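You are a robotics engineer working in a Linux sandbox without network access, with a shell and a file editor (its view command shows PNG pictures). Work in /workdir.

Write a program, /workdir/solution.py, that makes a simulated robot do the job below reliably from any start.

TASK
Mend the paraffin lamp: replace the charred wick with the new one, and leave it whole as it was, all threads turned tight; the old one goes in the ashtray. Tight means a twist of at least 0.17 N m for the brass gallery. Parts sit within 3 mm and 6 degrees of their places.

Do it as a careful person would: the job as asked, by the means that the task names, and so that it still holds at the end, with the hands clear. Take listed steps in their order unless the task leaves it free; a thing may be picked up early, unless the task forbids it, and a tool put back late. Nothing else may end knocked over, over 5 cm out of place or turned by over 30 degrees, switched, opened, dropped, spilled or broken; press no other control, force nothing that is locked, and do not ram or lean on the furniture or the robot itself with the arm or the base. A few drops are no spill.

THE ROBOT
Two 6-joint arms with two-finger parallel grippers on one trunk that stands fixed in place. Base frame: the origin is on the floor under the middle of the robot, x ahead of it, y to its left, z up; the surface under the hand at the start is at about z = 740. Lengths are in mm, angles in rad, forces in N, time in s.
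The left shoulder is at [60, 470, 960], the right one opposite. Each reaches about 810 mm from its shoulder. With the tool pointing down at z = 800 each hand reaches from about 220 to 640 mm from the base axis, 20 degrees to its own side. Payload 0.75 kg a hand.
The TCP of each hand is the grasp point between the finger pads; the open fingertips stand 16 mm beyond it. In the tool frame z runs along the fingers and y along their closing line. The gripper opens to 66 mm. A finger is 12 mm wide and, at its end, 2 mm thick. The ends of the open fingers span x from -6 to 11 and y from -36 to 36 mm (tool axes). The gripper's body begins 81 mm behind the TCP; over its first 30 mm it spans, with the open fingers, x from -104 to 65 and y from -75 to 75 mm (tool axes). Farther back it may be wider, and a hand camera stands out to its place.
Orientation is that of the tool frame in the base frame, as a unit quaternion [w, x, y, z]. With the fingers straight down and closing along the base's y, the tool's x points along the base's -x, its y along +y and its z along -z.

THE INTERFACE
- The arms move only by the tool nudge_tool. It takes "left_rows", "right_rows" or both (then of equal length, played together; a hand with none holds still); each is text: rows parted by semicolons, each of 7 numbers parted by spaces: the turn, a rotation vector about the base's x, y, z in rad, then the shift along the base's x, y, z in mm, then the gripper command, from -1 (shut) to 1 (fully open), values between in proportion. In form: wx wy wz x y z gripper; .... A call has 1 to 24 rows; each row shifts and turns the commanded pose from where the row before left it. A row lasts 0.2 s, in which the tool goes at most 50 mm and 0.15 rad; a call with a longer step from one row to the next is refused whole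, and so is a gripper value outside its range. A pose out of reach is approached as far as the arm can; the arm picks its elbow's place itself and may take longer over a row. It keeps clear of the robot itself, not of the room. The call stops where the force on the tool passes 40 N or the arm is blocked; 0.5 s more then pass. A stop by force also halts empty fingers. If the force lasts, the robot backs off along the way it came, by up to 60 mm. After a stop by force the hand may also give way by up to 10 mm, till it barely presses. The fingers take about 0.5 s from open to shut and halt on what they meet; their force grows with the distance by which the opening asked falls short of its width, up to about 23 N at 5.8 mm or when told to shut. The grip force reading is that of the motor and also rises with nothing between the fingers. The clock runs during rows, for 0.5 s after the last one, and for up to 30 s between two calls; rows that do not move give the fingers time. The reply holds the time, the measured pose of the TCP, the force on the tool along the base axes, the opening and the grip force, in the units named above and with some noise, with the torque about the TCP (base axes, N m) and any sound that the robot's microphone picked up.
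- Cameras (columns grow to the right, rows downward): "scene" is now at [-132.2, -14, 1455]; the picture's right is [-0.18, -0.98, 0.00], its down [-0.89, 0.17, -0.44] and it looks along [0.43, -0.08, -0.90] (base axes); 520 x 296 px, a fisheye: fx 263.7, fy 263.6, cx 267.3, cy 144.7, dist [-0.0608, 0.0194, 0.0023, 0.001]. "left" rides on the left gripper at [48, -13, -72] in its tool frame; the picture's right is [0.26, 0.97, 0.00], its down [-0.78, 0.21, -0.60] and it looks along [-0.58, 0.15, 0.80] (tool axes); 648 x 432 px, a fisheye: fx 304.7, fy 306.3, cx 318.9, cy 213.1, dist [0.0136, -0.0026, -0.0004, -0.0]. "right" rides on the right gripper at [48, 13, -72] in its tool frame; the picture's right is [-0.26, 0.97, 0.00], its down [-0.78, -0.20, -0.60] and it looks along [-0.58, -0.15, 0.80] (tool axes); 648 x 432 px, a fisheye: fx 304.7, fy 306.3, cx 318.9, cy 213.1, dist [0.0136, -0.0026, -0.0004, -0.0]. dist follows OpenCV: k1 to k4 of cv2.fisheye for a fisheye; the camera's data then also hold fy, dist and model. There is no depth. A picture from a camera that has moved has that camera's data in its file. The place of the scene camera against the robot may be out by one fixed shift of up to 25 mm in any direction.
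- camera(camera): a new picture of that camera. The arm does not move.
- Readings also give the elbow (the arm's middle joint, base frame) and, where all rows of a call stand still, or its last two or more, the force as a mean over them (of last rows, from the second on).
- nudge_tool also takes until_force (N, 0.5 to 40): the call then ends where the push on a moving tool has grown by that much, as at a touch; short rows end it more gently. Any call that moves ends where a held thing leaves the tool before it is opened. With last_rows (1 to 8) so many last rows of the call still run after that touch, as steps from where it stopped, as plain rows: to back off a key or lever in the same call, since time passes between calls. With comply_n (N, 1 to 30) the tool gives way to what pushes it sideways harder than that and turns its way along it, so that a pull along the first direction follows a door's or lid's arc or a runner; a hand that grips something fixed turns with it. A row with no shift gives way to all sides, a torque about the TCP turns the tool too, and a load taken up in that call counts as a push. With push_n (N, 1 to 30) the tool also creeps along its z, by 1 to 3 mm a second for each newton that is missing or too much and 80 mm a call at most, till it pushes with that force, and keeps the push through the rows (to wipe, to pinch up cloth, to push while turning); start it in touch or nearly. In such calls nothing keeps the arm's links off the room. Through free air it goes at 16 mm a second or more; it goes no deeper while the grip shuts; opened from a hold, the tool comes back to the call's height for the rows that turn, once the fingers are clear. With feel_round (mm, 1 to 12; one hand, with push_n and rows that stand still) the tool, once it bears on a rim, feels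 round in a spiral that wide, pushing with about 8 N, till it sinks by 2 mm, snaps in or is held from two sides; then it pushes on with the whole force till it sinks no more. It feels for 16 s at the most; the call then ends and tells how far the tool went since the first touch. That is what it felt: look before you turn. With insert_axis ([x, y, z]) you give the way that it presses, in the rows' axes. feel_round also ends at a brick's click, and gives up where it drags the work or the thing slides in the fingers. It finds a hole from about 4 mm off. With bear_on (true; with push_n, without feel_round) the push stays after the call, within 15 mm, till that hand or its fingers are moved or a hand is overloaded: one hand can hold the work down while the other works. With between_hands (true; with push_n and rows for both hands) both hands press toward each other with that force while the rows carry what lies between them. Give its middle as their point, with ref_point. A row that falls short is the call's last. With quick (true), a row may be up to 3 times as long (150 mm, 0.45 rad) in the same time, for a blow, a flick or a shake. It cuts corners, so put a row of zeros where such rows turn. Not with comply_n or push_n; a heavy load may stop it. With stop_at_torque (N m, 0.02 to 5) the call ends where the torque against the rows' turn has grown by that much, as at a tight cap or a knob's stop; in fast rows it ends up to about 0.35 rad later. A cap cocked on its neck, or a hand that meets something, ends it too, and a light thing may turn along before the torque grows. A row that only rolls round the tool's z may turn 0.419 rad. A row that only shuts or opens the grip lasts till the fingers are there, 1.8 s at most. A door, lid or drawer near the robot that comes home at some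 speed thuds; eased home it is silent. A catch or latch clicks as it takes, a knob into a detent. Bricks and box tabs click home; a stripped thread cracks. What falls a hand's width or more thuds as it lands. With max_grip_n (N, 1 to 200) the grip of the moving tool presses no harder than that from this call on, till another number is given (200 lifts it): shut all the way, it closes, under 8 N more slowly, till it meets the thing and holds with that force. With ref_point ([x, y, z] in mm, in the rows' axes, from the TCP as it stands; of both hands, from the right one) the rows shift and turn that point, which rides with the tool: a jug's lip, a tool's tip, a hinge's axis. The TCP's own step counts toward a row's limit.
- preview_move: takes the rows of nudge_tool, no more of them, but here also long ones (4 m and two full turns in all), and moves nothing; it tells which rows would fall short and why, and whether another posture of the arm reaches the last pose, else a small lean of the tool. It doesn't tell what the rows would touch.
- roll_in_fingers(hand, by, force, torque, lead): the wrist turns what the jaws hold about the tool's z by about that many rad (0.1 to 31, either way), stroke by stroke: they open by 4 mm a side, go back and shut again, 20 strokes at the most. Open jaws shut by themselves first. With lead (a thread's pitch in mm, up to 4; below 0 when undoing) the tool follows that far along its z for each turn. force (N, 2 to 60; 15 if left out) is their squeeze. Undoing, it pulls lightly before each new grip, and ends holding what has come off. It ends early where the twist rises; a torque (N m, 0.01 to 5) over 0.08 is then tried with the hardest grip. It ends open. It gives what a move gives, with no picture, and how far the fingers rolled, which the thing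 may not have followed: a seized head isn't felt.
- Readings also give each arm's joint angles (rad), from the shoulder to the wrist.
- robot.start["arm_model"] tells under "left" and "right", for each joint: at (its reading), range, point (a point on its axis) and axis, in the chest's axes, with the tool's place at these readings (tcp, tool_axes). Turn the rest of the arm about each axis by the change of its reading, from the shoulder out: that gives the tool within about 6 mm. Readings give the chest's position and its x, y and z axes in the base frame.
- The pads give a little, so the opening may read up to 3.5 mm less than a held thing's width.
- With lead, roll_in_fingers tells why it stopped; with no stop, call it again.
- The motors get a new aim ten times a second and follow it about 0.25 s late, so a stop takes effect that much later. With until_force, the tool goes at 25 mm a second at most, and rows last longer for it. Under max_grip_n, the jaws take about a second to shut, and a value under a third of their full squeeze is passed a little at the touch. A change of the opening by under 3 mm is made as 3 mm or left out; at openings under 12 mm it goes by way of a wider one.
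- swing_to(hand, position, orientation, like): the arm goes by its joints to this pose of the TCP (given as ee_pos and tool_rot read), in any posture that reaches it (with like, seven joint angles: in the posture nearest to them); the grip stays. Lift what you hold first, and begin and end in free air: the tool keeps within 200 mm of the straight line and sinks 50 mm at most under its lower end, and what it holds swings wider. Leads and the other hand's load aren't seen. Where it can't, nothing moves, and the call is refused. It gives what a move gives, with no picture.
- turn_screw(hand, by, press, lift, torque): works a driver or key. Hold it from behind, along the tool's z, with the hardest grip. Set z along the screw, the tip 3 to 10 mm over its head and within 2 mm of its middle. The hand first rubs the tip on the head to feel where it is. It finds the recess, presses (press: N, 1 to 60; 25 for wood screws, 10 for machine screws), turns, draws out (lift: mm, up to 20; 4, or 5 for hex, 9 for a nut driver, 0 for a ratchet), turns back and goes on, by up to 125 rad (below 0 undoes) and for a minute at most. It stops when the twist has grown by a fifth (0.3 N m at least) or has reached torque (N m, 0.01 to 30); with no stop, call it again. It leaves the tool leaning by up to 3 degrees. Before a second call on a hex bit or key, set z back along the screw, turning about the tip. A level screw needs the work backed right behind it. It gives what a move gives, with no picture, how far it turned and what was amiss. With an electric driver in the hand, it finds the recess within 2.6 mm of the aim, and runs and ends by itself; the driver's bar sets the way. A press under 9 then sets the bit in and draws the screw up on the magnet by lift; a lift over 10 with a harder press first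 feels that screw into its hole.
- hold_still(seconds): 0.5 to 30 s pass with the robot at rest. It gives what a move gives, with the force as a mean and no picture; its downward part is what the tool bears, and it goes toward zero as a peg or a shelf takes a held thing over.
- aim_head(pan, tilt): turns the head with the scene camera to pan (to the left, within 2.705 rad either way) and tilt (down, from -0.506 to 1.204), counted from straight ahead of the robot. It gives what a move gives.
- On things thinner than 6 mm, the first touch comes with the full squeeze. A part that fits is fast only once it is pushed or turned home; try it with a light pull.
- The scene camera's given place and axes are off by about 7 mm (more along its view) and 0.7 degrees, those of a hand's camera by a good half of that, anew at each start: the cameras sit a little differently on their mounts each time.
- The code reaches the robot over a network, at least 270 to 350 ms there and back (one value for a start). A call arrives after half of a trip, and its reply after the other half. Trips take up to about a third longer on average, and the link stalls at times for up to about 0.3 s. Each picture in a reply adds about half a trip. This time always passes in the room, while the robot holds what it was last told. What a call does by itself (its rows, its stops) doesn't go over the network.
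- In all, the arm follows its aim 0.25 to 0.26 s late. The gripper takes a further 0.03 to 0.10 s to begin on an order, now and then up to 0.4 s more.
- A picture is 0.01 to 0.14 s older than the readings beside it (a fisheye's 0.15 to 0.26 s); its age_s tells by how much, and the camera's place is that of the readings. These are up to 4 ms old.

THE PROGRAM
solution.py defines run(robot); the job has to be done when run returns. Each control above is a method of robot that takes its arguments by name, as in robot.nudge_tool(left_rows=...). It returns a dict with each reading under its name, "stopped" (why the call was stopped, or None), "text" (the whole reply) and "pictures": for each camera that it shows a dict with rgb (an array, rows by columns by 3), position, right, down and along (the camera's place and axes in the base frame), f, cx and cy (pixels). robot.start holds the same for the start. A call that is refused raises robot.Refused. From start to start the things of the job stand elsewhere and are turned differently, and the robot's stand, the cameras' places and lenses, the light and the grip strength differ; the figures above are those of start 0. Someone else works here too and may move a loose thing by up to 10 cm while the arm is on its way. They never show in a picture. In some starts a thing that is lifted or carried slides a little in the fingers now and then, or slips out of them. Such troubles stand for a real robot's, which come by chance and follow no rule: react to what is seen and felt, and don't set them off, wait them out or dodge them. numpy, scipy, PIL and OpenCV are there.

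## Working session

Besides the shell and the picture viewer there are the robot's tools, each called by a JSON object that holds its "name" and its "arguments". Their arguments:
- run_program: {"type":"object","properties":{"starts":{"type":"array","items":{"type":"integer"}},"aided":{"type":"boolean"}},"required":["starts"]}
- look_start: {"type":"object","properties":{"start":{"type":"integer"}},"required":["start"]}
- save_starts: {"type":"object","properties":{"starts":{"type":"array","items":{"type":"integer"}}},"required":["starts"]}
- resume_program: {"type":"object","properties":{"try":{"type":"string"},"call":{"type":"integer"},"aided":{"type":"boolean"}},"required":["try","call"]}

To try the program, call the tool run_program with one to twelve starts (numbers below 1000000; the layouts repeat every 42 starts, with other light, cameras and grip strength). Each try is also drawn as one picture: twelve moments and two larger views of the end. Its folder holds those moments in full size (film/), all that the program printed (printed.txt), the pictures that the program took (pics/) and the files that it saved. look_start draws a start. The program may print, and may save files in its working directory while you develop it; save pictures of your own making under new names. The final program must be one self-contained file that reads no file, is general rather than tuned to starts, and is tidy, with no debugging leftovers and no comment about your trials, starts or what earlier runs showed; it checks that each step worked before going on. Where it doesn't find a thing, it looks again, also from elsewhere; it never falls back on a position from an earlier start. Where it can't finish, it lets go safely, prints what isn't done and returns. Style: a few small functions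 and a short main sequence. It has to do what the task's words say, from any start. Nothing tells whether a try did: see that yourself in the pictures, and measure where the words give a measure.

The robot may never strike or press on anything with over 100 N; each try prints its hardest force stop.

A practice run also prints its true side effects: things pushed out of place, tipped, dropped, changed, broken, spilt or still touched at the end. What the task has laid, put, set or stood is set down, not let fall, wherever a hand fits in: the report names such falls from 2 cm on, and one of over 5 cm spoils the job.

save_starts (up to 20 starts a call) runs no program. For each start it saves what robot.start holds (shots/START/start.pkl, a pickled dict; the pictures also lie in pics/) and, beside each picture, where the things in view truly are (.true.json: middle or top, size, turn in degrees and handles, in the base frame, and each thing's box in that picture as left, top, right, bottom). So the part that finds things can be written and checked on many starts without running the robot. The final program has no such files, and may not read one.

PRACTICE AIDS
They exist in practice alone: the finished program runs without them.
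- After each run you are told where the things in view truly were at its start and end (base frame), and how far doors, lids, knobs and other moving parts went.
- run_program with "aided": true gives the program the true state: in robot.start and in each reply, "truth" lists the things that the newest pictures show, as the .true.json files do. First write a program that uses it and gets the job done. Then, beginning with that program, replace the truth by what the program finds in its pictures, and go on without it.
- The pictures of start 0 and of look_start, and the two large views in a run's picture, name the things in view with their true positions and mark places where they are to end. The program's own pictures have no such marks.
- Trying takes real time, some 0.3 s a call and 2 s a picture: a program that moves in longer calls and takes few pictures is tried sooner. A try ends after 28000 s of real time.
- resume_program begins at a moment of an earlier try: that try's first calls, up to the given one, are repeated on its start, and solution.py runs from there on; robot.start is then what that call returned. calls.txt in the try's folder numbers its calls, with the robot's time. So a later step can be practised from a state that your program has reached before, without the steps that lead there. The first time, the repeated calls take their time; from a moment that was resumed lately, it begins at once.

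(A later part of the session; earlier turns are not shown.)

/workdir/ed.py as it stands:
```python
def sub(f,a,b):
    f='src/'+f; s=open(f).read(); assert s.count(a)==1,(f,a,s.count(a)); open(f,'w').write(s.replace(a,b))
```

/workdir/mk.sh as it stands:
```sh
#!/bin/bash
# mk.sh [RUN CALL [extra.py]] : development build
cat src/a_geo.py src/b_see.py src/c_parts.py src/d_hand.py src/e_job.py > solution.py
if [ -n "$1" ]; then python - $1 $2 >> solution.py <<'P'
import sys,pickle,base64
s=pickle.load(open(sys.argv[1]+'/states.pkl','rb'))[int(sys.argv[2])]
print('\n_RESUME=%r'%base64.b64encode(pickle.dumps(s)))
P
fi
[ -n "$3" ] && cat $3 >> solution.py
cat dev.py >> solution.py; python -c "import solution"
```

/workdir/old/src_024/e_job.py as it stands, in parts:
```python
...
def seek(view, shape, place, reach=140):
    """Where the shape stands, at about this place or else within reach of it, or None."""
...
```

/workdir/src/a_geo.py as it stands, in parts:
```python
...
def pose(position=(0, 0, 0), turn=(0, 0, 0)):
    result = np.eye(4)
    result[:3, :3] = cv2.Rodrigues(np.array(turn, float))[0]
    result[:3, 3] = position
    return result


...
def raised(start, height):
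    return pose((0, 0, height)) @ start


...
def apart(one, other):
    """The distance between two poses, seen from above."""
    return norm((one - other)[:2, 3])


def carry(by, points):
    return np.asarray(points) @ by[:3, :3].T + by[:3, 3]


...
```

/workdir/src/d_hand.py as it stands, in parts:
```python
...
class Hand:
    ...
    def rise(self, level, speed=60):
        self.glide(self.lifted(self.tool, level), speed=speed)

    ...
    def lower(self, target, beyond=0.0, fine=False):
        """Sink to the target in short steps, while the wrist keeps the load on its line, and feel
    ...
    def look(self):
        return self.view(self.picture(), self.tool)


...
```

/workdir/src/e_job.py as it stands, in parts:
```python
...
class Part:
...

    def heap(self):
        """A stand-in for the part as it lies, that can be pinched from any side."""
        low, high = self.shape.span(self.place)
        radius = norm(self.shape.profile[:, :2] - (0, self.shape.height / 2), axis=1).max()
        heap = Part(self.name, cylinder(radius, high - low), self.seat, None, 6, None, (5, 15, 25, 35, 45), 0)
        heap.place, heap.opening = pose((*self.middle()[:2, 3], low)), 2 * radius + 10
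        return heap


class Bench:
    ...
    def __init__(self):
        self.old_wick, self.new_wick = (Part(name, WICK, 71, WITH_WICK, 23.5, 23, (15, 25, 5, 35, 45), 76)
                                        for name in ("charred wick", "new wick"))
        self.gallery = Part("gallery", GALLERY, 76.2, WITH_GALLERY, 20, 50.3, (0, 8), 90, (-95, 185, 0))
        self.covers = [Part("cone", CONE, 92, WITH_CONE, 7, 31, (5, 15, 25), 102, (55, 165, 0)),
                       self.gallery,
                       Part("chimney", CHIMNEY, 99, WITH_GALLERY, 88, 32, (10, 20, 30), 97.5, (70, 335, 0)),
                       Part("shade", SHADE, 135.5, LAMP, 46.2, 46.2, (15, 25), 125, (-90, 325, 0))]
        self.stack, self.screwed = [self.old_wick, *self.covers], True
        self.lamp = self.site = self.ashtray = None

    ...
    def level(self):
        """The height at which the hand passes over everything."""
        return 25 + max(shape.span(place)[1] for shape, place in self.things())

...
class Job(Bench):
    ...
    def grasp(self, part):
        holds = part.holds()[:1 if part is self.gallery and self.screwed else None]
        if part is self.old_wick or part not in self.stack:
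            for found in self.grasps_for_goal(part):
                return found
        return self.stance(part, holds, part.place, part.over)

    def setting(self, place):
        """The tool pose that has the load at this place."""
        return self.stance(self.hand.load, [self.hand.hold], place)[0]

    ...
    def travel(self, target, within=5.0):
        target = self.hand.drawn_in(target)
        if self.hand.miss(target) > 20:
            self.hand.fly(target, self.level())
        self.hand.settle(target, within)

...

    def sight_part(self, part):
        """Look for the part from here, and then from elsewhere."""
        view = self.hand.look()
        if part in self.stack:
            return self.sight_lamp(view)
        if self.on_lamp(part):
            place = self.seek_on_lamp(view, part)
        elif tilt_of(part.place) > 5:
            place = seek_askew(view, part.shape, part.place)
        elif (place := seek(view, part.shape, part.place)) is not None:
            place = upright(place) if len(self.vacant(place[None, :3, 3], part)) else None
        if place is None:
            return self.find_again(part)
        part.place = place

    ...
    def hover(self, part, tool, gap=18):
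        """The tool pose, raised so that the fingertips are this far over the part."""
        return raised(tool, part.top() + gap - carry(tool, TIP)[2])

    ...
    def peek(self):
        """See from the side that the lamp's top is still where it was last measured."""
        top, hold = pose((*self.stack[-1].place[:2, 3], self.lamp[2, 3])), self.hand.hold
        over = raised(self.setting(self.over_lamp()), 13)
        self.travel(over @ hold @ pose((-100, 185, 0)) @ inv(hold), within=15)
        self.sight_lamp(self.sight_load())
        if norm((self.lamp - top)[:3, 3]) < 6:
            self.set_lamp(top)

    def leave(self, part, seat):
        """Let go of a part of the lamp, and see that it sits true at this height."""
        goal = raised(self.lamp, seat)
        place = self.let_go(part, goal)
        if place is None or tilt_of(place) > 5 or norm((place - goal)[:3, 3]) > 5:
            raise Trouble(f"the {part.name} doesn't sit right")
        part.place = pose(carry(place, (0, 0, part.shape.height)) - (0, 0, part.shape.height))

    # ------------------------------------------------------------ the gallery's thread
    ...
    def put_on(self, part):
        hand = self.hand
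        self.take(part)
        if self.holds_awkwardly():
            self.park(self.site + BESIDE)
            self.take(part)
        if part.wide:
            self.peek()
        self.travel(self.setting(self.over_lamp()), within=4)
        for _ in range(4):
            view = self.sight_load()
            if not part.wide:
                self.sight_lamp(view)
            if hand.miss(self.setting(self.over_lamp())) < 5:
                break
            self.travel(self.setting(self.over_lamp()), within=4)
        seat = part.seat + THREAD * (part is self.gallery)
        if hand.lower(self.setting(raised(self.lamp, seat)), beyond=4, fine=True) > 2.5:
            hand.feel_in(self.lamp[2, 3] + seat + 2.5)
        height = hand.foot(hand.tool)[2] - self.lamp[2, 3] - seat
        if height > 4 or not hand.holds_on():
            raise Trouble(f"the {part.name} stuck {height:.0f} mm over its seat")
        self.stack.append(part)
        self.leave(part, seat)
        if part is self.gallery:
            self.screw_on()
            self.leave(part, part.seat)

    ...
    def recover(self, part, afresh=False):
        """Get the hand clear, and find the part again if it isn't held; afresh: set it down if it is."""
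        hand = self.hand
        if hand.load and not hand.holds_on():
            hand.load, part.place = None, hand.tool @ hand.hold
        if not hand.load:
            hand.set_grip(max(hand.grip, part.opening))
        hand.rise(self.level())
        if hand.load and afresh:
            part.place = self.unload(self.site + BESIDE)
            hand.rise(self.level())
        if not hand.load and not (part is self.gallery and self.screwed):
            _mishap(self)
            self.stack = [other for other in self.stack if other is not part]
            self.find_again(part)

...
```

```bash
cd /workdir && python - <<'E'
from ed import sub
sub('e_job.py','''    def heap(self):
''','''    def stand_under(self, place):
        """Take it to stand upright under where its top is seen, as the top is measured best."""
        self.place = pose(carry(place, (0, 0, self.shape.height)) - (0, 0, self.shape.height))

    def heap(self):
''')
sub('e_job.py','''        part.place = pose(carry(place, (0, 0, part.shape.height)) - (0, 0, part.shape.height))
''','''        part.stand_under(place)
''')
sub('e_job.py','''    def sight_part(self, part):
''','''    def sight_top(self):
        """Measure the lamp's topmost part from above, as a wide load will hide it."""
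        top = self.stack[-1]
        self.travel(self.hover(top, self.grasp(top)[0], 25))
        if (place := seek(self.hand.look(), top.shape, top.place)) is not None:
            top.stand_under(place)

    def sight_part(self, part):
''')
sub('e_job.py','''        """See from the side that the lamp's top is still where it was last measured."""''','''        """See from the side, which is less exact, that the lamp's top is still where it was measured."""''')
sub('e_job.py','''        if norm((self.lamp - top)[:3, 3]) < 6:
''','''        if apart(self.lamp, top) < 12:
''')
sub('e_job.py','''        if hand.lower(self.setting(raised(self.lamp, seat)), beyond=4, fine=True) > 2.5:
''','''        beyond = 0 if part in self.glassware else 4         # a push would shift it on its seat
        if hand.lower(self.setting(raised(self.lamp, seat)), beyond, fine=True) > 2.5:
''')
sub('e_job.py','''        self.stack, self.screwed = [self.old_wick, *self.covers], True
''','''        self.glassware = self.covers[2:]
        self.stack, self.screwed = [self.old_wick, *self.covers], True
''')
sub('e_job.py','''            hand.rise(self.level())
        if not hand.load and not (part''','''            hand.rise(self.level())
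            if part.wide:
                self.sight_top()
        if not hand.load and not (part''')
E
cat > x9.py <<'E'

def _instead(j):
    j.covers[2].place=pose((1,-6.5,0))@j.covers[2].place
E
./mk.sh runs/040_start123 365 x9.py
```

```text
(no output)
```

{"name": "resume_program", "arguments": {"try": "040_start123", "call": 365, "aided": true}}

```text
start 123: the program ran to its end; ended at 800 s after 115 calls; force stops 0; side effects: none; picture: runs/041_start123/film.png
truly, at the start (base frame, mm): wick middle [364.0, 26.0, 769.0], turned 48.0 degrees; glass chimney middle [470.0, 130.0, 903.0], turned -90.0 degrees; opal shade middle [470.0, 130.0, 915.0], turned -90.0 degrees; brass gallery middle [470.0, 130.0, 843.0], turned -90.0 degrees; dish top [444.0, -97.0, 753.0], turned -158.0 degrees; ashtray middle [444.0, -97.0, 758.0], turned -158.0 degrees; lamp font middle [470.0, 130.0, 795.0], turned -90.0 degrees; lamp board middle [450.0, 130.0, 756.0], turned -90.0 degrees
truly, at the end (base frame, mm): glass chimney middle [471.0, 129.0, 903.0], turned -83.0 degrees; opal shade middle [470.0, 128.0, 915.0], turned -93.0 degrees; brass gallery middle [470.0, 129.0, 843.0], turned 44.0 degrees; charred wick middle [427.0, -80.0, 773.0], turned -105.0 degrees; dish top [444.0, -98.0, 753.0], turned -158.0 degrees; lamp font middle [470.0, 129.0, 795.0], turned -90.0 degrees; lamp board middle [450.0, 130.0, 756.0], turned -90.0 degrees; ashtray middle [444.0, -98.0, 758.0], turned -158.0 degrees
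the shade stuck 37 mm over its seat
the shade stuck 37 mm over its seat
real time 335 cpu 7 sim 800
```

```bash
cd /workdir && cat final.sh && ./final.sh && wc -l solution.py && awk 'length>120' solution.py | wc -l && grep -n -i -E "truth|dev|debug|pickle|open\(|\.save|imwrite" solution.py | head -20
```

```text
#!/bin/bash
cat src/a_geo.py src/b_see.py src/c_parts.py src/d_hand.py src/e_job.py | grep -vE '^\s*_(trace|cal|twists|mishap)\(' > solution.py
python -c "import solution" && wc solution.py && grep -nE '\b_[a-z]+\(' solution.py
 1429  8440 70547 solution.py
```

```bash
cd /workdir && cat src/e_job.py
```

```text
# ---------------------------------------------------------------- the bench

BOARD_SIZE = np.array([(-170, -400), (130, 400)])       # its corners, from the lamp
POSTS = [(x + dx, y + dy, 0) for x, y in ((-60, -150), (80, -340))      # these make up the two square
         for dx, dy in product((-10, 10), repeat=2)]                    # blocks that are fixed on it
LEAFLET = 165                                           # how far behind the lamp it stands, leaning back
DECK = np.array([185, 843])                             # the robot's own deck ends at this x and z
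BESIDE = (-100, 90, 0)                                  # from the lamp, where there is room to work
MIDDLE = np.array([340, 0, BOARD])                      # where both hands reach well


class Part:
    """A part of the lamp.  seat: its height in the lamp; whole: the lamp's shape with it on top;
    grasp: how high on it the fingertips go; width: their opening there; leans: how far the hand
    may lean, the best first; lying: its tilt when it has fallen over; spot: where it waits, from
    the lamp; place: where it was last known to be, unless it is held."""

    def __init__(self, name, shape, seat, whole, grasp, width, leans, lying, spot=None):
        self.name, self.shape, self.seat, self.whole = name, shape, seat, whole
        self.grasp, self.width, self.leans, self.lying, self.spot = grasp, width, leans, lying, spot
        self.over, self.wide = shape.height - grasp + 25, shape.radius > 40
        self.opening = 42 if shape is WICK else OPEN
        self.place = None

    def holds(self):
        """Its poses in the tool frame, the best first.  In an upright hand it lies on the wrist's axis."""
        leans, tilt = self.leans, tilt_of(self.place)
        if tilt > 5:
            leans = sorted(range(-115, 116, 10), key=lambda lean: abs(abs(lean) - tilt / 2) + 25 * (lean < 0))
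        return [inv(aim((depth if lean else -TIP[0], 0, self.grasp + abs(depth)), lean, 0))
                for lean, depth in zip(leans, 5 * np.sin(np.radians(leans)))]

    def top(self):
        return self.shape.span(self.place)[1]

    def middle(self):
        return self.place @ pose((0, 0, self.shape.height / 2))

    def stand_under(self, place):
        """Take it to stand upright under where its top is seen, as the top is measured best."""
        self.place = pose(carry(place, (0, 0, self.shape.height)) - (0, 0, self.shape.height))

    def heap(self):
        """A stand-in for the part as it lies, that can be pinched from any side."""
        low, high = self.shape.span(self.place)
        radius = norm(self.shape.profile[:, :2] - (0, self.shape.height / 2), axis=1).max()
        heap = Part(self.name, cylinder(radius, high - low), self.seat, None, 6, None, (5, 15, 25, 35, 45), 0)
        heap.place, heap.opening = pose((*self.middle()[:2, 3], low)), 2 * radius + 10
        return heap


class Bench:
    """Where things are.  site: where the lamp stood at first; stack: the parts that are on it."""

    def __init__(self):
        self.old_wick, self.new_wick = (Part(name, WICK, 71, WITH_WICK, 23.5, 23, (15, 25, 5, 35, 45), 76)
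                                        for name in ("charred wick", "new wick"))
        self.gallery = Part("gallery", GALLERY, 76.2, WITH_GALLERY, 20, 50.3, (0, 8), 90, (-95, 185, 0))
        self.covers = [Part("cone", CONE, 92, WITH_CONE, 7, 31, (5, 15, 25), 102, (55, 165, 0)),
                       self.gallery,
                       Part("chimney", CHIMNEY, 99, WITH_GALLERY, 88, 32, (10, 20, 30), 97.5, (70, 335, 0)),
                       Part("shade", SHADE, 135.5, LAMP, 46.2, 46.2, (15, 25), 125, (-90, 325, 0))]
        self.glassware = self.covers[2:]
        self.stack, self.screwed = [self.old_wick, *self.covers], True
        self.lamp = self.site = self.ashtray = None

    def set_lamp(self, place):
        self.lamp = upright(place)
        for part in self.stack:
            part.place = raised(self.lamp, part.seat)

    def parts(self):
        return [part for part in (self.old_wick, self.new_wick, *self.covers) if part.place is not None]

    def things(self):
        """Shape and place of all that is on the board."""
        return [(FONT, self.lamp), *((POST, pose(self.site + post)) for post in POSTS),
                *((ASHTRAY, pose(point)) for point in [self.ashtray] if point is not None),
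                *((part.shape, part.place) for part in self.parts())]

    def whole(self):
        """The lamp's shape as it is now."""
        return self.stack[-1].whole if self.stack else FONT

    def over_lamp(self):
        return raised(self.lamp, 12 + max([FONT.height] + [part.seat + part.shape.height for part in self.stack]))

    def level(self):
        """The height at which the hand passes over everything."""
        return 25 + max(shape.span(place)[1] for shape, place in self.things())

    def on_lamp(self, part):
        return apart(part.place, self.lamp) < 40

    def on_board(self, points, margin=0):
        low, high = self.site[:2] + BOARD_SIZE + np.outer((1, -1), (margin, margin))
        return ((points[:, :2] > low) & (points[:, :2] < high)).all(1)

    def others(self, part):
        """The things that are not this part, nor what it belongs in."""
        return [(shape, place) for shape, place in self.things()
                if place is not part.place and not (shape is ASHTRAY and part is self.old_wick)]

    def vacant(self, points, part):
        """Those of the points at which the part may be, each put on the board or the table."""
        for shape, place in self.others(part):
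            points = points[norm(points[:, :2] - place[:2, 3], axis=1) > shape.radius + 3]
        return np.c_[points[:, :2], np.where(self.on_board(points), BOARD, TABLE)][self.on_board(points, -35)]

    def is_clear(self, points, margin, but=None):
        """Whether the points keep off all things by this margin, but for those at one place."""
        for shape, place in self.things():
            tops, radii = shape.pillars(place)
            off = points[:, None] - tops
            within = (norm(off[..., :2], axis=2) < radii + margin) & (off[..., 2] < margin)
            if within.any() and (but is None or shape is POST or apart(place, but) > 25):
                return False
        if (points[:, ::2] < DECK + min(margin, 20)).all(1).any():
            return False
        return ((points - self.site) @ (1, 0, -0.3)).max() < LEAFLET - min(margin, 10)

    def bare_spots(self, part, near):
        """The points on the board that have room for the part and the fingers, the nearest first."""
        spots = sorted(near + grid(500, 20), key=lambda spot: norm(spot - near))
        return (spot for spot in spots if self.on_board(spot[None], part.shape.radius + 10)
                and self.is_clear(spot[None], part.shape.radius + 40))

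    def stances(self, hand, part, holds, place, rise=10, spare=0):
        """The tool poses, and their holds, that have the part at this place, the best first."""
        floor, bearing = min(BOARD, part.shape.span(place)[0]), hand.bearing(place[:3, 3])
        choices = product(np.arange(-31, 32) / 10, range(len(holds)), (10, 5, 1))
        for turn, k, margin in sorted(choices, key=lambda c: abs(c[0]) + c[1] / 2 + 16 / c[2]):
            tool = place @ pose(turn=(0, 0, bearing + turn)) @ inv(holds[k])
            if abs(tool[2, 1]) < 0.1 and tool[2, 2] < -0.55 and hand.reaches(tool, rise, spare):
                points = carry(tool, hull(part.opening))
                if points[:, 2].min() > floor + 2 + margin / 4 and self.is_clear(points, margin, place):
                    yield tool, holds[k]


# ---------------------------------------------------------------- the job

SHUT = 0.0
STROKE = 2.5                # the wrist rolls this far either way
PITCH = 2.0                 # of the gallery's thread
TIGHT = 0.17                # N m beyond what it takes to run the gallery along its thread
THREAD = 4.0                # how high over its seat the gallery rests before it is screwed on


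class Job(Bench):
    """The steps of the work.  One hand does them; the other helps out where that one can't reach."""

    def __init__(self, robot):
        super().__init__()
        self.robot, self.hand, self.other = robot, Hand(robot, "left"), Hand(robot, "right")

    def get_ready(self):
        for hand in (self.other, self.hand):
            hand.anchor()
        rest(self.other)
        for _ in range(3):
            try:
                rest(self.hand)
                self.set_lamp(calibrate(self.hand, LAMP, find_lamp(self.robot)))
                self.site = self.lamp[:3, 3]
                return
            except Trouble as trouble:
                print(trouble)
        raise Trouble("the lamp can't be made out")

    # ------------------------------------------------------------ finding the way

    def stance(self, part, holds, place, rise=10):
        for found in self.stances(self.hand, part, holds, place, rise):
            return found
        raise OutOfReach(f"the {self.hand.side} hand can't get at {place[:3, 3].round()}")

    def ashtray_floor(self):
        """A place in the ashtray, somewhat nearer than its middle."""
        bearing = self.hand.bearing(self.ashtray)
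        return pose(self.ashtray + (-24 * np.cos(bearing), -24 * np.sin(bearing), 4))

    def grasps_for_goal(self, part):
        """The tool poses and holds to take the part with that also get it to where it belongs."""
        goal = self.ashtray_floor() if part is self.old_wick else raised(self.lamp, part.seat)
        rise = 55 if part is self.old_wick else (self.over_lamp() - goal)[2, 3] + 10
        for spare in (18, 0):
            holds = [hold for hold in part.holds() if any(self.stances(self.hand, part, [hold], goal, rise, spare))]
            yield from self.stances(self.hand, part, holds, part.place, part.over)

    def grasp(self, part):
        holds = part.holds()[:1 if part is self.gallery and self.screwed else None]
        if part is self.old_wick or part not in self.stack:
            for found in self.grasps_for_goal(part):
                return found
        return self.stance(part, holds, part.place, part.over)

    def setting(self, place):
        """The tool pose that has the load at this place."""
        return self.stance(self.hand.load, [self.hand.hold], place)[0]

    def holds_awkwardly(self):
        """Whether the load would block the camera, can't be set upright or needs too straight a wrist."""
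        across, _, along = self.hand.hold[:3, 2]
        return across > 0.25 or along > -0.55 or self.hand.posture(self.setting(self.over_lamp()))[1] < 0.4

    def bare_place(self, near):
        """A place to set the load down at: standing if the hold allows that, else with its top
        toward the arm, from where it can be taken anew."""
        hand, part = self.hand, self.hand.load
        for tilt, spot in product((0, part.lying), self.bare_spots(part, near)):
            for turn in (2.4, -2.4, 1.6, -1.6) if tilt else (0,):
                place = part.shape.laid(spot, tilt, hand.bearing(spot) + turn)
                if any(self.stances(hand, part, [hand.hold], place, part.over + 30)):
                    return place
        raise Trouble(f"there is no room for the {part.name}")

    def travel(self, target, within=5.0):
        target = self.hand.drawn_in(target)
        if self.hand.miss(target) > 20:
            self.hand.fly(target, self.level())
        self.hand.settle(target, within)

    # ------------------------------------------------------------ looking

    def look_at(self, point, height):
        """A view of the point from this far over it, or from as much higher as is safe."""
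        target = self.hand.outlook(point, 0.4 * height, height)
        while not self.is_clear(carry(target, hull(OPEN)), 35):
            height += 10
            target = self.hand.outlook(point, 0.4 * height, height)
        self.travel(target, within=15)
        return self.hand.look()

    def survey(self, near):
        """Views of the board, and the points they are of: first round the near one, then all over."""
        for point in (*(np.array([near[0], near[1] + y, BOARD]) for y in (0, 100, -100)),
                      *(self.site + (-30, y, 0) for y in (-100, -250, 50, 250))):
            yield self.look_at(point, 170), point

    def find_ashtray(self, near):
        for view, point in self.survey(near):
            if (found := find_blue(view, point, 200)) is not None:
                self.ashtray = found
                return
        raise Grave("the ashtray isn't to be found")

    def look_closely(self, part, point):
        """How the part stands or lies at about this point of the board, or None."""
        view = self.look_at(point, 75)
        for tilt, reach in ((0, 45), (part.lying, part.shape.height / 2)):
            points = self.vacant(point + grid(reach, 1.5), part)
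            if len(points) and (fit := scan(view, part.shape, points, tilt)).sure:
                return fit.place if tilt else upright(fit.place)
        return None

    def search_board(self, part, near):
        """The part's place on the board, or None; where it seems to lie on its side, look closely."""
        for view, point in self.survey(near):
            for shape, place in self.others(part):
                view.ignore(shape, place)
            points = self.vacant(point + grid(260, 2.2), part)
            if (fit := scan(view, part.shape, points)).sure:
                return upright(fit.place)
            if (fit := scan(view, part.shape, points, part.lying)).sure or fit.support > 0.3:
                if (place := self.look_closely(part, carry(fit.place, (0, 0, part.shape.height / 2)))) is not None:
                    return place
        return None

    def find_on_board(self, part, near):
        """Search with the working hand; as things may hide the part, then also with the other one."""
        if (place := self.search_board(part, near)) is None:
            self.change_hands()
            place = self.search_board(part, near)
            self.change_hands()
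        if place is None:
            raise Grave(f"the {part.name} isn't to be found")
        return place

    def seek_on_lamp(self, view, part):
        """How a part that is loose on the lamp sits there, or None."""
        view.screens.append((self.whole(), self.lamp))
        return seek_askew(view, part.shape, raised(self.lamp, part.seat), scope=3, sink=3)

    def find_again(self, part):
        """Find a part that isn't where it should be: askew on the lamp, or somewhere on the board."""
        place = None
        if self.on_lamp(part):
            place = self.seek_on_lamp(self.look_at(self.lamp[:3, 3] + (0, 0, part.seat), part.shape.height + 50), part)
        part.place = self.find_on_board(part, part.place[:3, 3]) if place is None else place

    def sight_lamp(self, view):
        """Find the lamp by its whole shape, or else by its topmost part; failing that, from afar."""
        marks = [(self.whole(), 0), *((part.shape, part.seat) for part in self.stack[-1:])]
        for afar in (False, True):
            view = self.look_at(self.lamp[:3, 3], 330) if afar else view
            for shape, seat in marks:
                if (place := seek(view, shape, raised(self.lamp, seat))) is not None:
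                    return self.set_lamp(raised(place, -seat))
        raise Trouble("the lamp isn't to be seen where it stood")

    def sight_top(self):
        """Measure the lamp's topmost part from above, as a wide load will hide it."""
        top = self.stack[-1]
        self.travel(self.hover(top, self.grasp(top)[0], 25))
        if (place := seek(self.hand.look(), top.shape, top.place)) is not None:
            top.stand_under(place)

    def sight_part(self, part):
        """Look for the part from here, and then from elsewhere."""
        view = self.hand.look()
        if part in self.stack:
            return self.sight_lamp(view)
        if self.on_lamp(part):
            place = self.seek_on_lamp(view, part)
        elif tilt_of(part.place) > 5:
            place = seek_askew(view, part.shape, part.place)
        elif (place := seek(view, part.shape, part.place)) is not None:
            place = upright(place) if len(self.vacant(place[None, :3, 3], part)) else None
        if place is None:
            return self.find_again(part)
        part.place = place

    def sight_load(self):
        """Measure how the load lies in the fingers; gives the view, with the load blocking it."""
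        hand, part, view = self.hand, self.hand.load, self.hand.look()
        for scope in (1, 3):
            pivots = [hand.tool @ pose(TIP, (0, angle, 0)) @ pose(-TIP) @ hand.hold
                      for angle in np.radians(np.arange(-8 * scope, 8 * scope + 1, 2))]
            shifts = np.array([*product(np.arange(-4 * scope, 4.1 * scope, 0.8), [0], range(-5, 8 + 4 * scope))])
            fit = search([view], part.shape, pivots, shifts @ hand.tool[:3, :3].T, spread(3, 3, 3), 2.5)[0]
            if fit.sure:
                position, up = (inv(hand.tool) @ fit.place)[:3, [3, 2]].T
                along = np.cross((0, 1, 0), up)
                hand.hold = frame(position, [along, np.cross(up, along), up])
                view.screens += [(part.shape, fit.place)] * (not part.shape.glass)
                return view
        raise Trouble(f"the {part.name} isn't to be seen in the fingers")

    # ------------------------------------------------------------ taking and letting go

    def hover(self, part, tool, gap=18):
        """The tool pose, raised so that the fingertips are this far over the part."""
        return raised(tool, part.top() + gap - carry(tool, TIP)[2])

    def shut_on(self, part):
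        self.hand.set_grip(SHUT)
        if abs(self.hand.opening - part.width) > 4:
            raise Trouble(f"the fingers missed the {part.name}")

    def straddle(self, part):
        """Bring the open fingers down on either side of the part; gives how they will hold it."""
        grasp, hold = self.grasp(part)
        if part is self.gallery and self.hand.adrift:       # its thread needs a true axis to roll about
            self.hand.rise(self.level() + 25)
            self.hand.anchor()
        self.travel(self.hover(part, grasp))
        if self.hand.lower(grasp, fine=part is self.gallery) > 3:
            raise Trouble(f"the fingers met something on their way to the {part.name}")
        return hold

    def take(self, part):
        hand = self.hand
        if hand.load:
            return
        hand.grip = part.opening
        for _ in range(6):
            before = part.place
            self.travel(self.hover(part, self.grasp(part)[0], 18 + 15 * part.wide))
            self.sight_part(part)
            if apart(part.place, before) < 6:
                break
        hold = self.straddle(part)
        self.shut_on(part)
        if part is self.gallery and self.screwed:
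            self.unscrew(hold)
        self.stack = [other for other in self.stack if other is not part]
        level = self.over_lamp()[2, 3] if self.on_lamp(part) else BOARD + 30
        hand.load, hand.hold, part.place = part, hold, None
        hand.rise(level, speed=40)
        if not hand.holds_on():
            raise Trouble(f"the {part.name} didn't come up with the fingers")

    def let_go(self, part, place):
        """Open and rise; gives how the part is seen to sit at the place, or None."""
        self.hand.load, part.place = None, place
        self.hand.set_grip(part.opening)
        self.hand.glide(self.hover(part, self.hand.tool, 25), speed=60)
        return seek_askew(self.hand.look(), part.shape, place)

    def set_down(self, place):
        hand, part = self.hand, self.hand.load
        if not -10 < hand.lower(self.setting(place), beyond=12) < 11:
            raise Trouble(f"the {part.name} didn't come down on level ground")
        place = pose(hand.foot(hand.tool) - place[:3, 3]) @ place
        seen = self.let_go(part, place)
        if seen is None or tilt_of(inv(place) @ seen) > 8:
            raise Trouble(f"the {part.name} doesn't stay as it was put")
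        part.place = pose((seen - place)[:3, 3]) @ place

    def park(self, near):
        place = self.bare_place(near)
        self.travel(self.setting(raised(place, 25)))
        with suppress(Trouble):
            self.sight_load()
        self.travel(self.setting(raised(place, 25)), within=8)
        self.set_down(place)

    def unload(self, near):
        """Set the load down by feel alone; gives its place."""
        place = self.bare_place(near)
        self.travel(self.setting(raised(place, 30)))
        self.hand.lower(self.setting(place), beyond=15)
        self.hand.load = None
        self.hand.set_grip(OPEN)
        return place

    def peek(self):
        """See from the side, which is less exact, that the lamp's top is still where it was measured."""
        top, hold = pose((*self.stack[-1].place[:2, 3], self.lamp[2, 3])), self.hand.hold
        over = raised(self.setting(self.over_lamp()), 13)
        self.travel(over @ hold @ pose((-100, 185, 0)) @ inv(hold), within=15)
        self.sight_lamp(self.sight_load())
        if apart(self.lamp, top) < 12:
            self.set_lamp(top)

    def leave(self, part, seat):
        """Let go of a part of the lamp, and see that it sits true at this height."""
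        goal = raised(self.lamp, seat)
        place = self.let_go(part, goal)
        if place is None or tilt_of(place) > 5 or norm((place - goal)[:3, 3]) > 5:
            raise Trouble(f"the {part.name} doesn't sit right")
        part.stand_under(place)

    # ------------------------------------------------------------ the gallery's thread

    def regrip(self, angle):
        self.hand.set_grip(OPEN)
        self.hand.roll(angle)
        self.shut_on(self.gallery)

    def comes_off(self, hold):
        """Lift the gallery a little, and look whether the font stays behind."""
        hand, start = self.hand, self.hand.tool
        hand.glide(raised(start, 12), speed=20)
        hand.load, hand.hold = self.gallery, hold
        with suppress(Trouble):
            font = seek(self.sight_load(), WITH_CONE, self.lamp)
            if font is not None and hand.foot(hand.tool)[2] - font[2, 3] > self.gallery.seat + 8:
                return True
        hand.load = None
        hand.lower(start)
        return False

    def unscrew(self, hold):
        hand = self.hand
        hand.roll(hand.joints[5] + 0.35, pace=0.06, lead=PITCH)
        for strokes in (3, 1, 1):
            for _ in range(strokes):
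                hand.roll(STROKE, pace=0.3, lead=PITCH)
                self.regrip(-STROKE)
            hand.roll(0, pace=0.3, lead=PITCH)
            if self.comes_off(hold):
                self.screwed = False
                return
        raise Trouble("the gallery doesn't come off its thread")

    def screw_on(self):
        """Turn step by step, till the twist has grown by TIGHT over that of the running thread, or
        till it grows no more at the thread's end."""
        hand, twists, turned, grown, strained = self.hand, [], 0.0, np.zeros(2), 0
        self.screwed = True
        self.straddle(self.gallery)
        while grown.min() < TIGHT and strained < 5 and turned < 26:
            if hand.grip == OPEN or hand.joints[5] < 0.3 - STROKE:
                self.regrip(STROKE)
            step = 0.6 if turned < 10 else 0.3 if grown[-1] < 0.05 else 0.1
            hand.roll(hand.joints[5] - step, pace=0.21, lead=PITCH)
            twists.append(hand.twist())
            turned, grown = turned + step, twists[-2:] - np.median(twists)
            strained += turned > 11 and grown[-1] > 0.6 * TIGHT
        hand.set_grip(OPEN)
        hand.roll(0)
        _twists(turned, twists)
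        if max(twists[-4:]) - np.median(twists) < 0.8 * TIGHT:
            raise Trouble("the gallery doesn't get tight")

    # ------------------------------------------------------------ the steps

    def take_off(self, part):
        if self.hand.load or self.on_lamp(part):
            self.take(part)
            self.park(self.site + part.spot)

    def throw_away(self, part):
        if self.ashtray is None:
            self.new_wick.place = self.find_on_board(self.new_wick, self.site + (-60, -100, 0))
            self.find_ashtray(self.site + (-55, -220, 0))
        if not self.hand.load and apart(part.middle(), pose(self.ashtray)) < 45:
            return
        self.take(part)
        for _ in range(4):
            before = self.ashtray
            self.travel(self.setting(raised(self.ashtray_floor(), 45)))
            if (found := find_blue(self.sight_load(), before, 130)) is None:
                self.find_ashtray(before)
            else:
                self.ashtray = found
            if norm(self.ashtray - before) < 12:
                break
        self.travel(self.setting(raised(self.ashtray_floor(), 40)))
        self.set_down(self.ashtray_floor())

    def put_on(self, part):
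        hand = self.hand
        self.take(part)
        if self.holds_awkwardly():
            self.park(self.site + BESIDE)
            self.take(part)
        if part.wide:
            self.peek()
        self.travel(self.setting(self.over_lamp()), within=4)
        for _ in range(4):
            view = self.sight_load()
            if not part.wide:
                self.sight_lamp(view)
            if hand.miss(self.setting(self.over_lamp())) < 5:
                break
            self.travel(self.setting(self.over_lamp()), within=4)
        seat = part.seat + THREAD * (part is self.gallery)
        beyond = 0 if part in self.glassware else 4         # a push would shift it on its seat
        if hand.lower(self.setting(raised(self.lamp, seat)), beyond, fine=True) > 2.5:
            hand.feel_in(self.lamp[2, 3] + seat + 2.5)
        height = hand.foot(hand.tool)[2] - self.lamp[2, 3] - seat
        if height > 4 or not hand.holds_on():
            raise Trouble(f"the {part.name} stuck {height:.0f} mm over its seat")
        self.stack.append(part)
        self.leave(part, seat)
        if part is self.gallery:
            self.screw_on()
            self.leave(part, part.seat)

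    # ------------------------------------------------------------ when a step fails

    def recover(self, part, afresh=False):
        """Get the hand clear, and find the part again if it isn't held; afresh: set it down if it is."""
        hand = self.hand
        if hand.load and not hand.holds_on():
            hand.load, part.place = None, hand.tool @ hand.hold
        if not hand.load:
            hand.set_grip(max(hand.grip, part.opening))
        hand.rise(self.level())
        if hand.load and afresh:
            part.place = self.unload(self.site + BESIDE)
            hand.rise(self.level())
            if part.wide:
                self.sight_top()
        if not hand.load and not (part is self.gallery and self.screwed):
            _mishap(self)
            self.stack = [other for other in self.stack if other is not part]
            self.find_again(part)

    def change_hands(self):
        rest(self.hand)
        self.hand, self.other = self.other, self.hand
        if not self.hand.calibrated:
            self.hand.shift((self.lamp - calibrate(self.hand, self.whole(), self.lamp))[:3, 3])

    def bring_out(self, part, heap):
        """Pinch a part that lies awkwardly as best one can, and lay it where there is more room."""
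        hand = self.hand
        hand.grip = heap.opening
        hand.hold, hand.load = self.straddle(heap), heap
        hand.set_grip(SHUT)
        if hand.holds_on():
            part.place = self.unload(self.site + BESIDE)
        self.recover(part)

    def reach_otherwise(self, part):
        """Move the part to where it can be taken anew; failing that, go on with the other hand."""
        if self.hand.load:
            self.park(MIDDLE)
            if any(self.grasps_for_goal(part)):
                return
        elif tilt_of(part.place) > 60 and (heap := part.heap()).opening <= OPEN:
            with suppress(OutOfReach):
                return self.bring_out(part, heap)
        self.change_hands()

    def attempt(self, step, part):
        """Do the step; after trouble, put things right and try again, but not after two grave ones."""
        troubles = []
        while len(troubles) < 10 and sum(isinstance(trouble, Grave) for trouble in troubles) < 2:
            try:
                if troubles and isinstance(troubles[-1], OutOfReach):
                    self.reach_otherwise(part)
                elif troubles:
                    self.recover(part, afresh=len(troubles) % 2 == 0)
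                elif self.hand.side == "right":
                    self.change_hands()
                return step(part)
            except Trouble as trouble:
                print(trouble)
                troubles.append(trouble)
        raise troubles[-1]

    def withdraw(self):
        """Set down what is still held, and take the hand away."""
        hand = self.hand
        with suppress(Trouble, self.robot.Refused):
            if hand.holds_on():
                self.unload(np.r_[hand.foot(hand.tool)[:2], BOARD])
            hand.load = None
            hand.set_grip(OPEN)
            rest(hand)


def run(robot):
    job = Job(robot)
    steps = [*((job.take_off, part) for part in reversed(job.covers)), (job.throw_away, job.old_wick),
             *((job.put_on, part) for part in (job.new_wick, *job.covers))]
    try:
        job.get_ready()
        while steps:
            job.attempt(*steps[0])
            steps.pop(0)
    except (Trouble, robot.Refused) as trouble:
        print(f"Stopped, as {trouble}.")
        for step, part in steps:
            print(f"Not done: {step.__name__.replace('_', ' ')} the {part.name}")
    job.withdraw()
```

```bash
cd /workdir && cp solution.py old/final_042.py && ls runs | tail -5 && sed -n 1,60p solution.py
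```

```text
040_start35
040_start39
040_start4
040_start81
041_start123
"""Mend a paraffin lamp: take it apart, exchange the wick and build it up again.

All parts are round, so each is found by fitting the outline of its profile to the edges in a
hand camera's picture.  The lamp and the fingers serve to calibrate arms and cameras.
Lengths are in mm; poses are 4 x 4 matrices; a part's origin is the middle of its underside.
"""
from contextlib import suppress
from itertools import product

import cv2
import numpy as np
from numpy.linalg import inv, norm
from scipy.optimize import least_squares
from scipy.spatial import ConvexHull
from scipy.spatial.transform import Rotation


class Trouble(Exception):
    """A step that could not be done."""


class OutOfReach(Trouble):
    """A place that the working hand can't get at."""


class Grave(Trouble):
    """A move that ended against something, or a thing that is nowhere to be found."""


# ---------------------------------------------------------------- poses

def pose(position=(0, 0, 0), turn=(0, 0, 0)):
    result = np.eye(4)
    result[:3, :3] = cv2.Rodrigues(np.array(turn, float))[0]
    result[:3, 3] = position
    return result


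def frame(position, axes):
    """The pose with these three (nearly square) axes."""
    u, _, vt = np.linalg.svd(np.transpose(axes))
    result = pose(position)
    result[:3, :3] = u @ vt
    return result


def moved(start, step):
    """start, shifted by step[:3] and turned in place by step[3:], in base axes."""
    result = pose(turn=step[3:]) @ start
    result[:3, 3] = start[:3, 3] + step[:3]
    return result


def step_between(start, end):
    turn = Rotation.from_matrix(end[:3, :3] @ start[:3, :3].T).as_rotvec()
    return np.r_[end[:3, 3] - start[:3, 3], turn]


def raised(start, height):
    return pose((0, 0, height)) @ start
```

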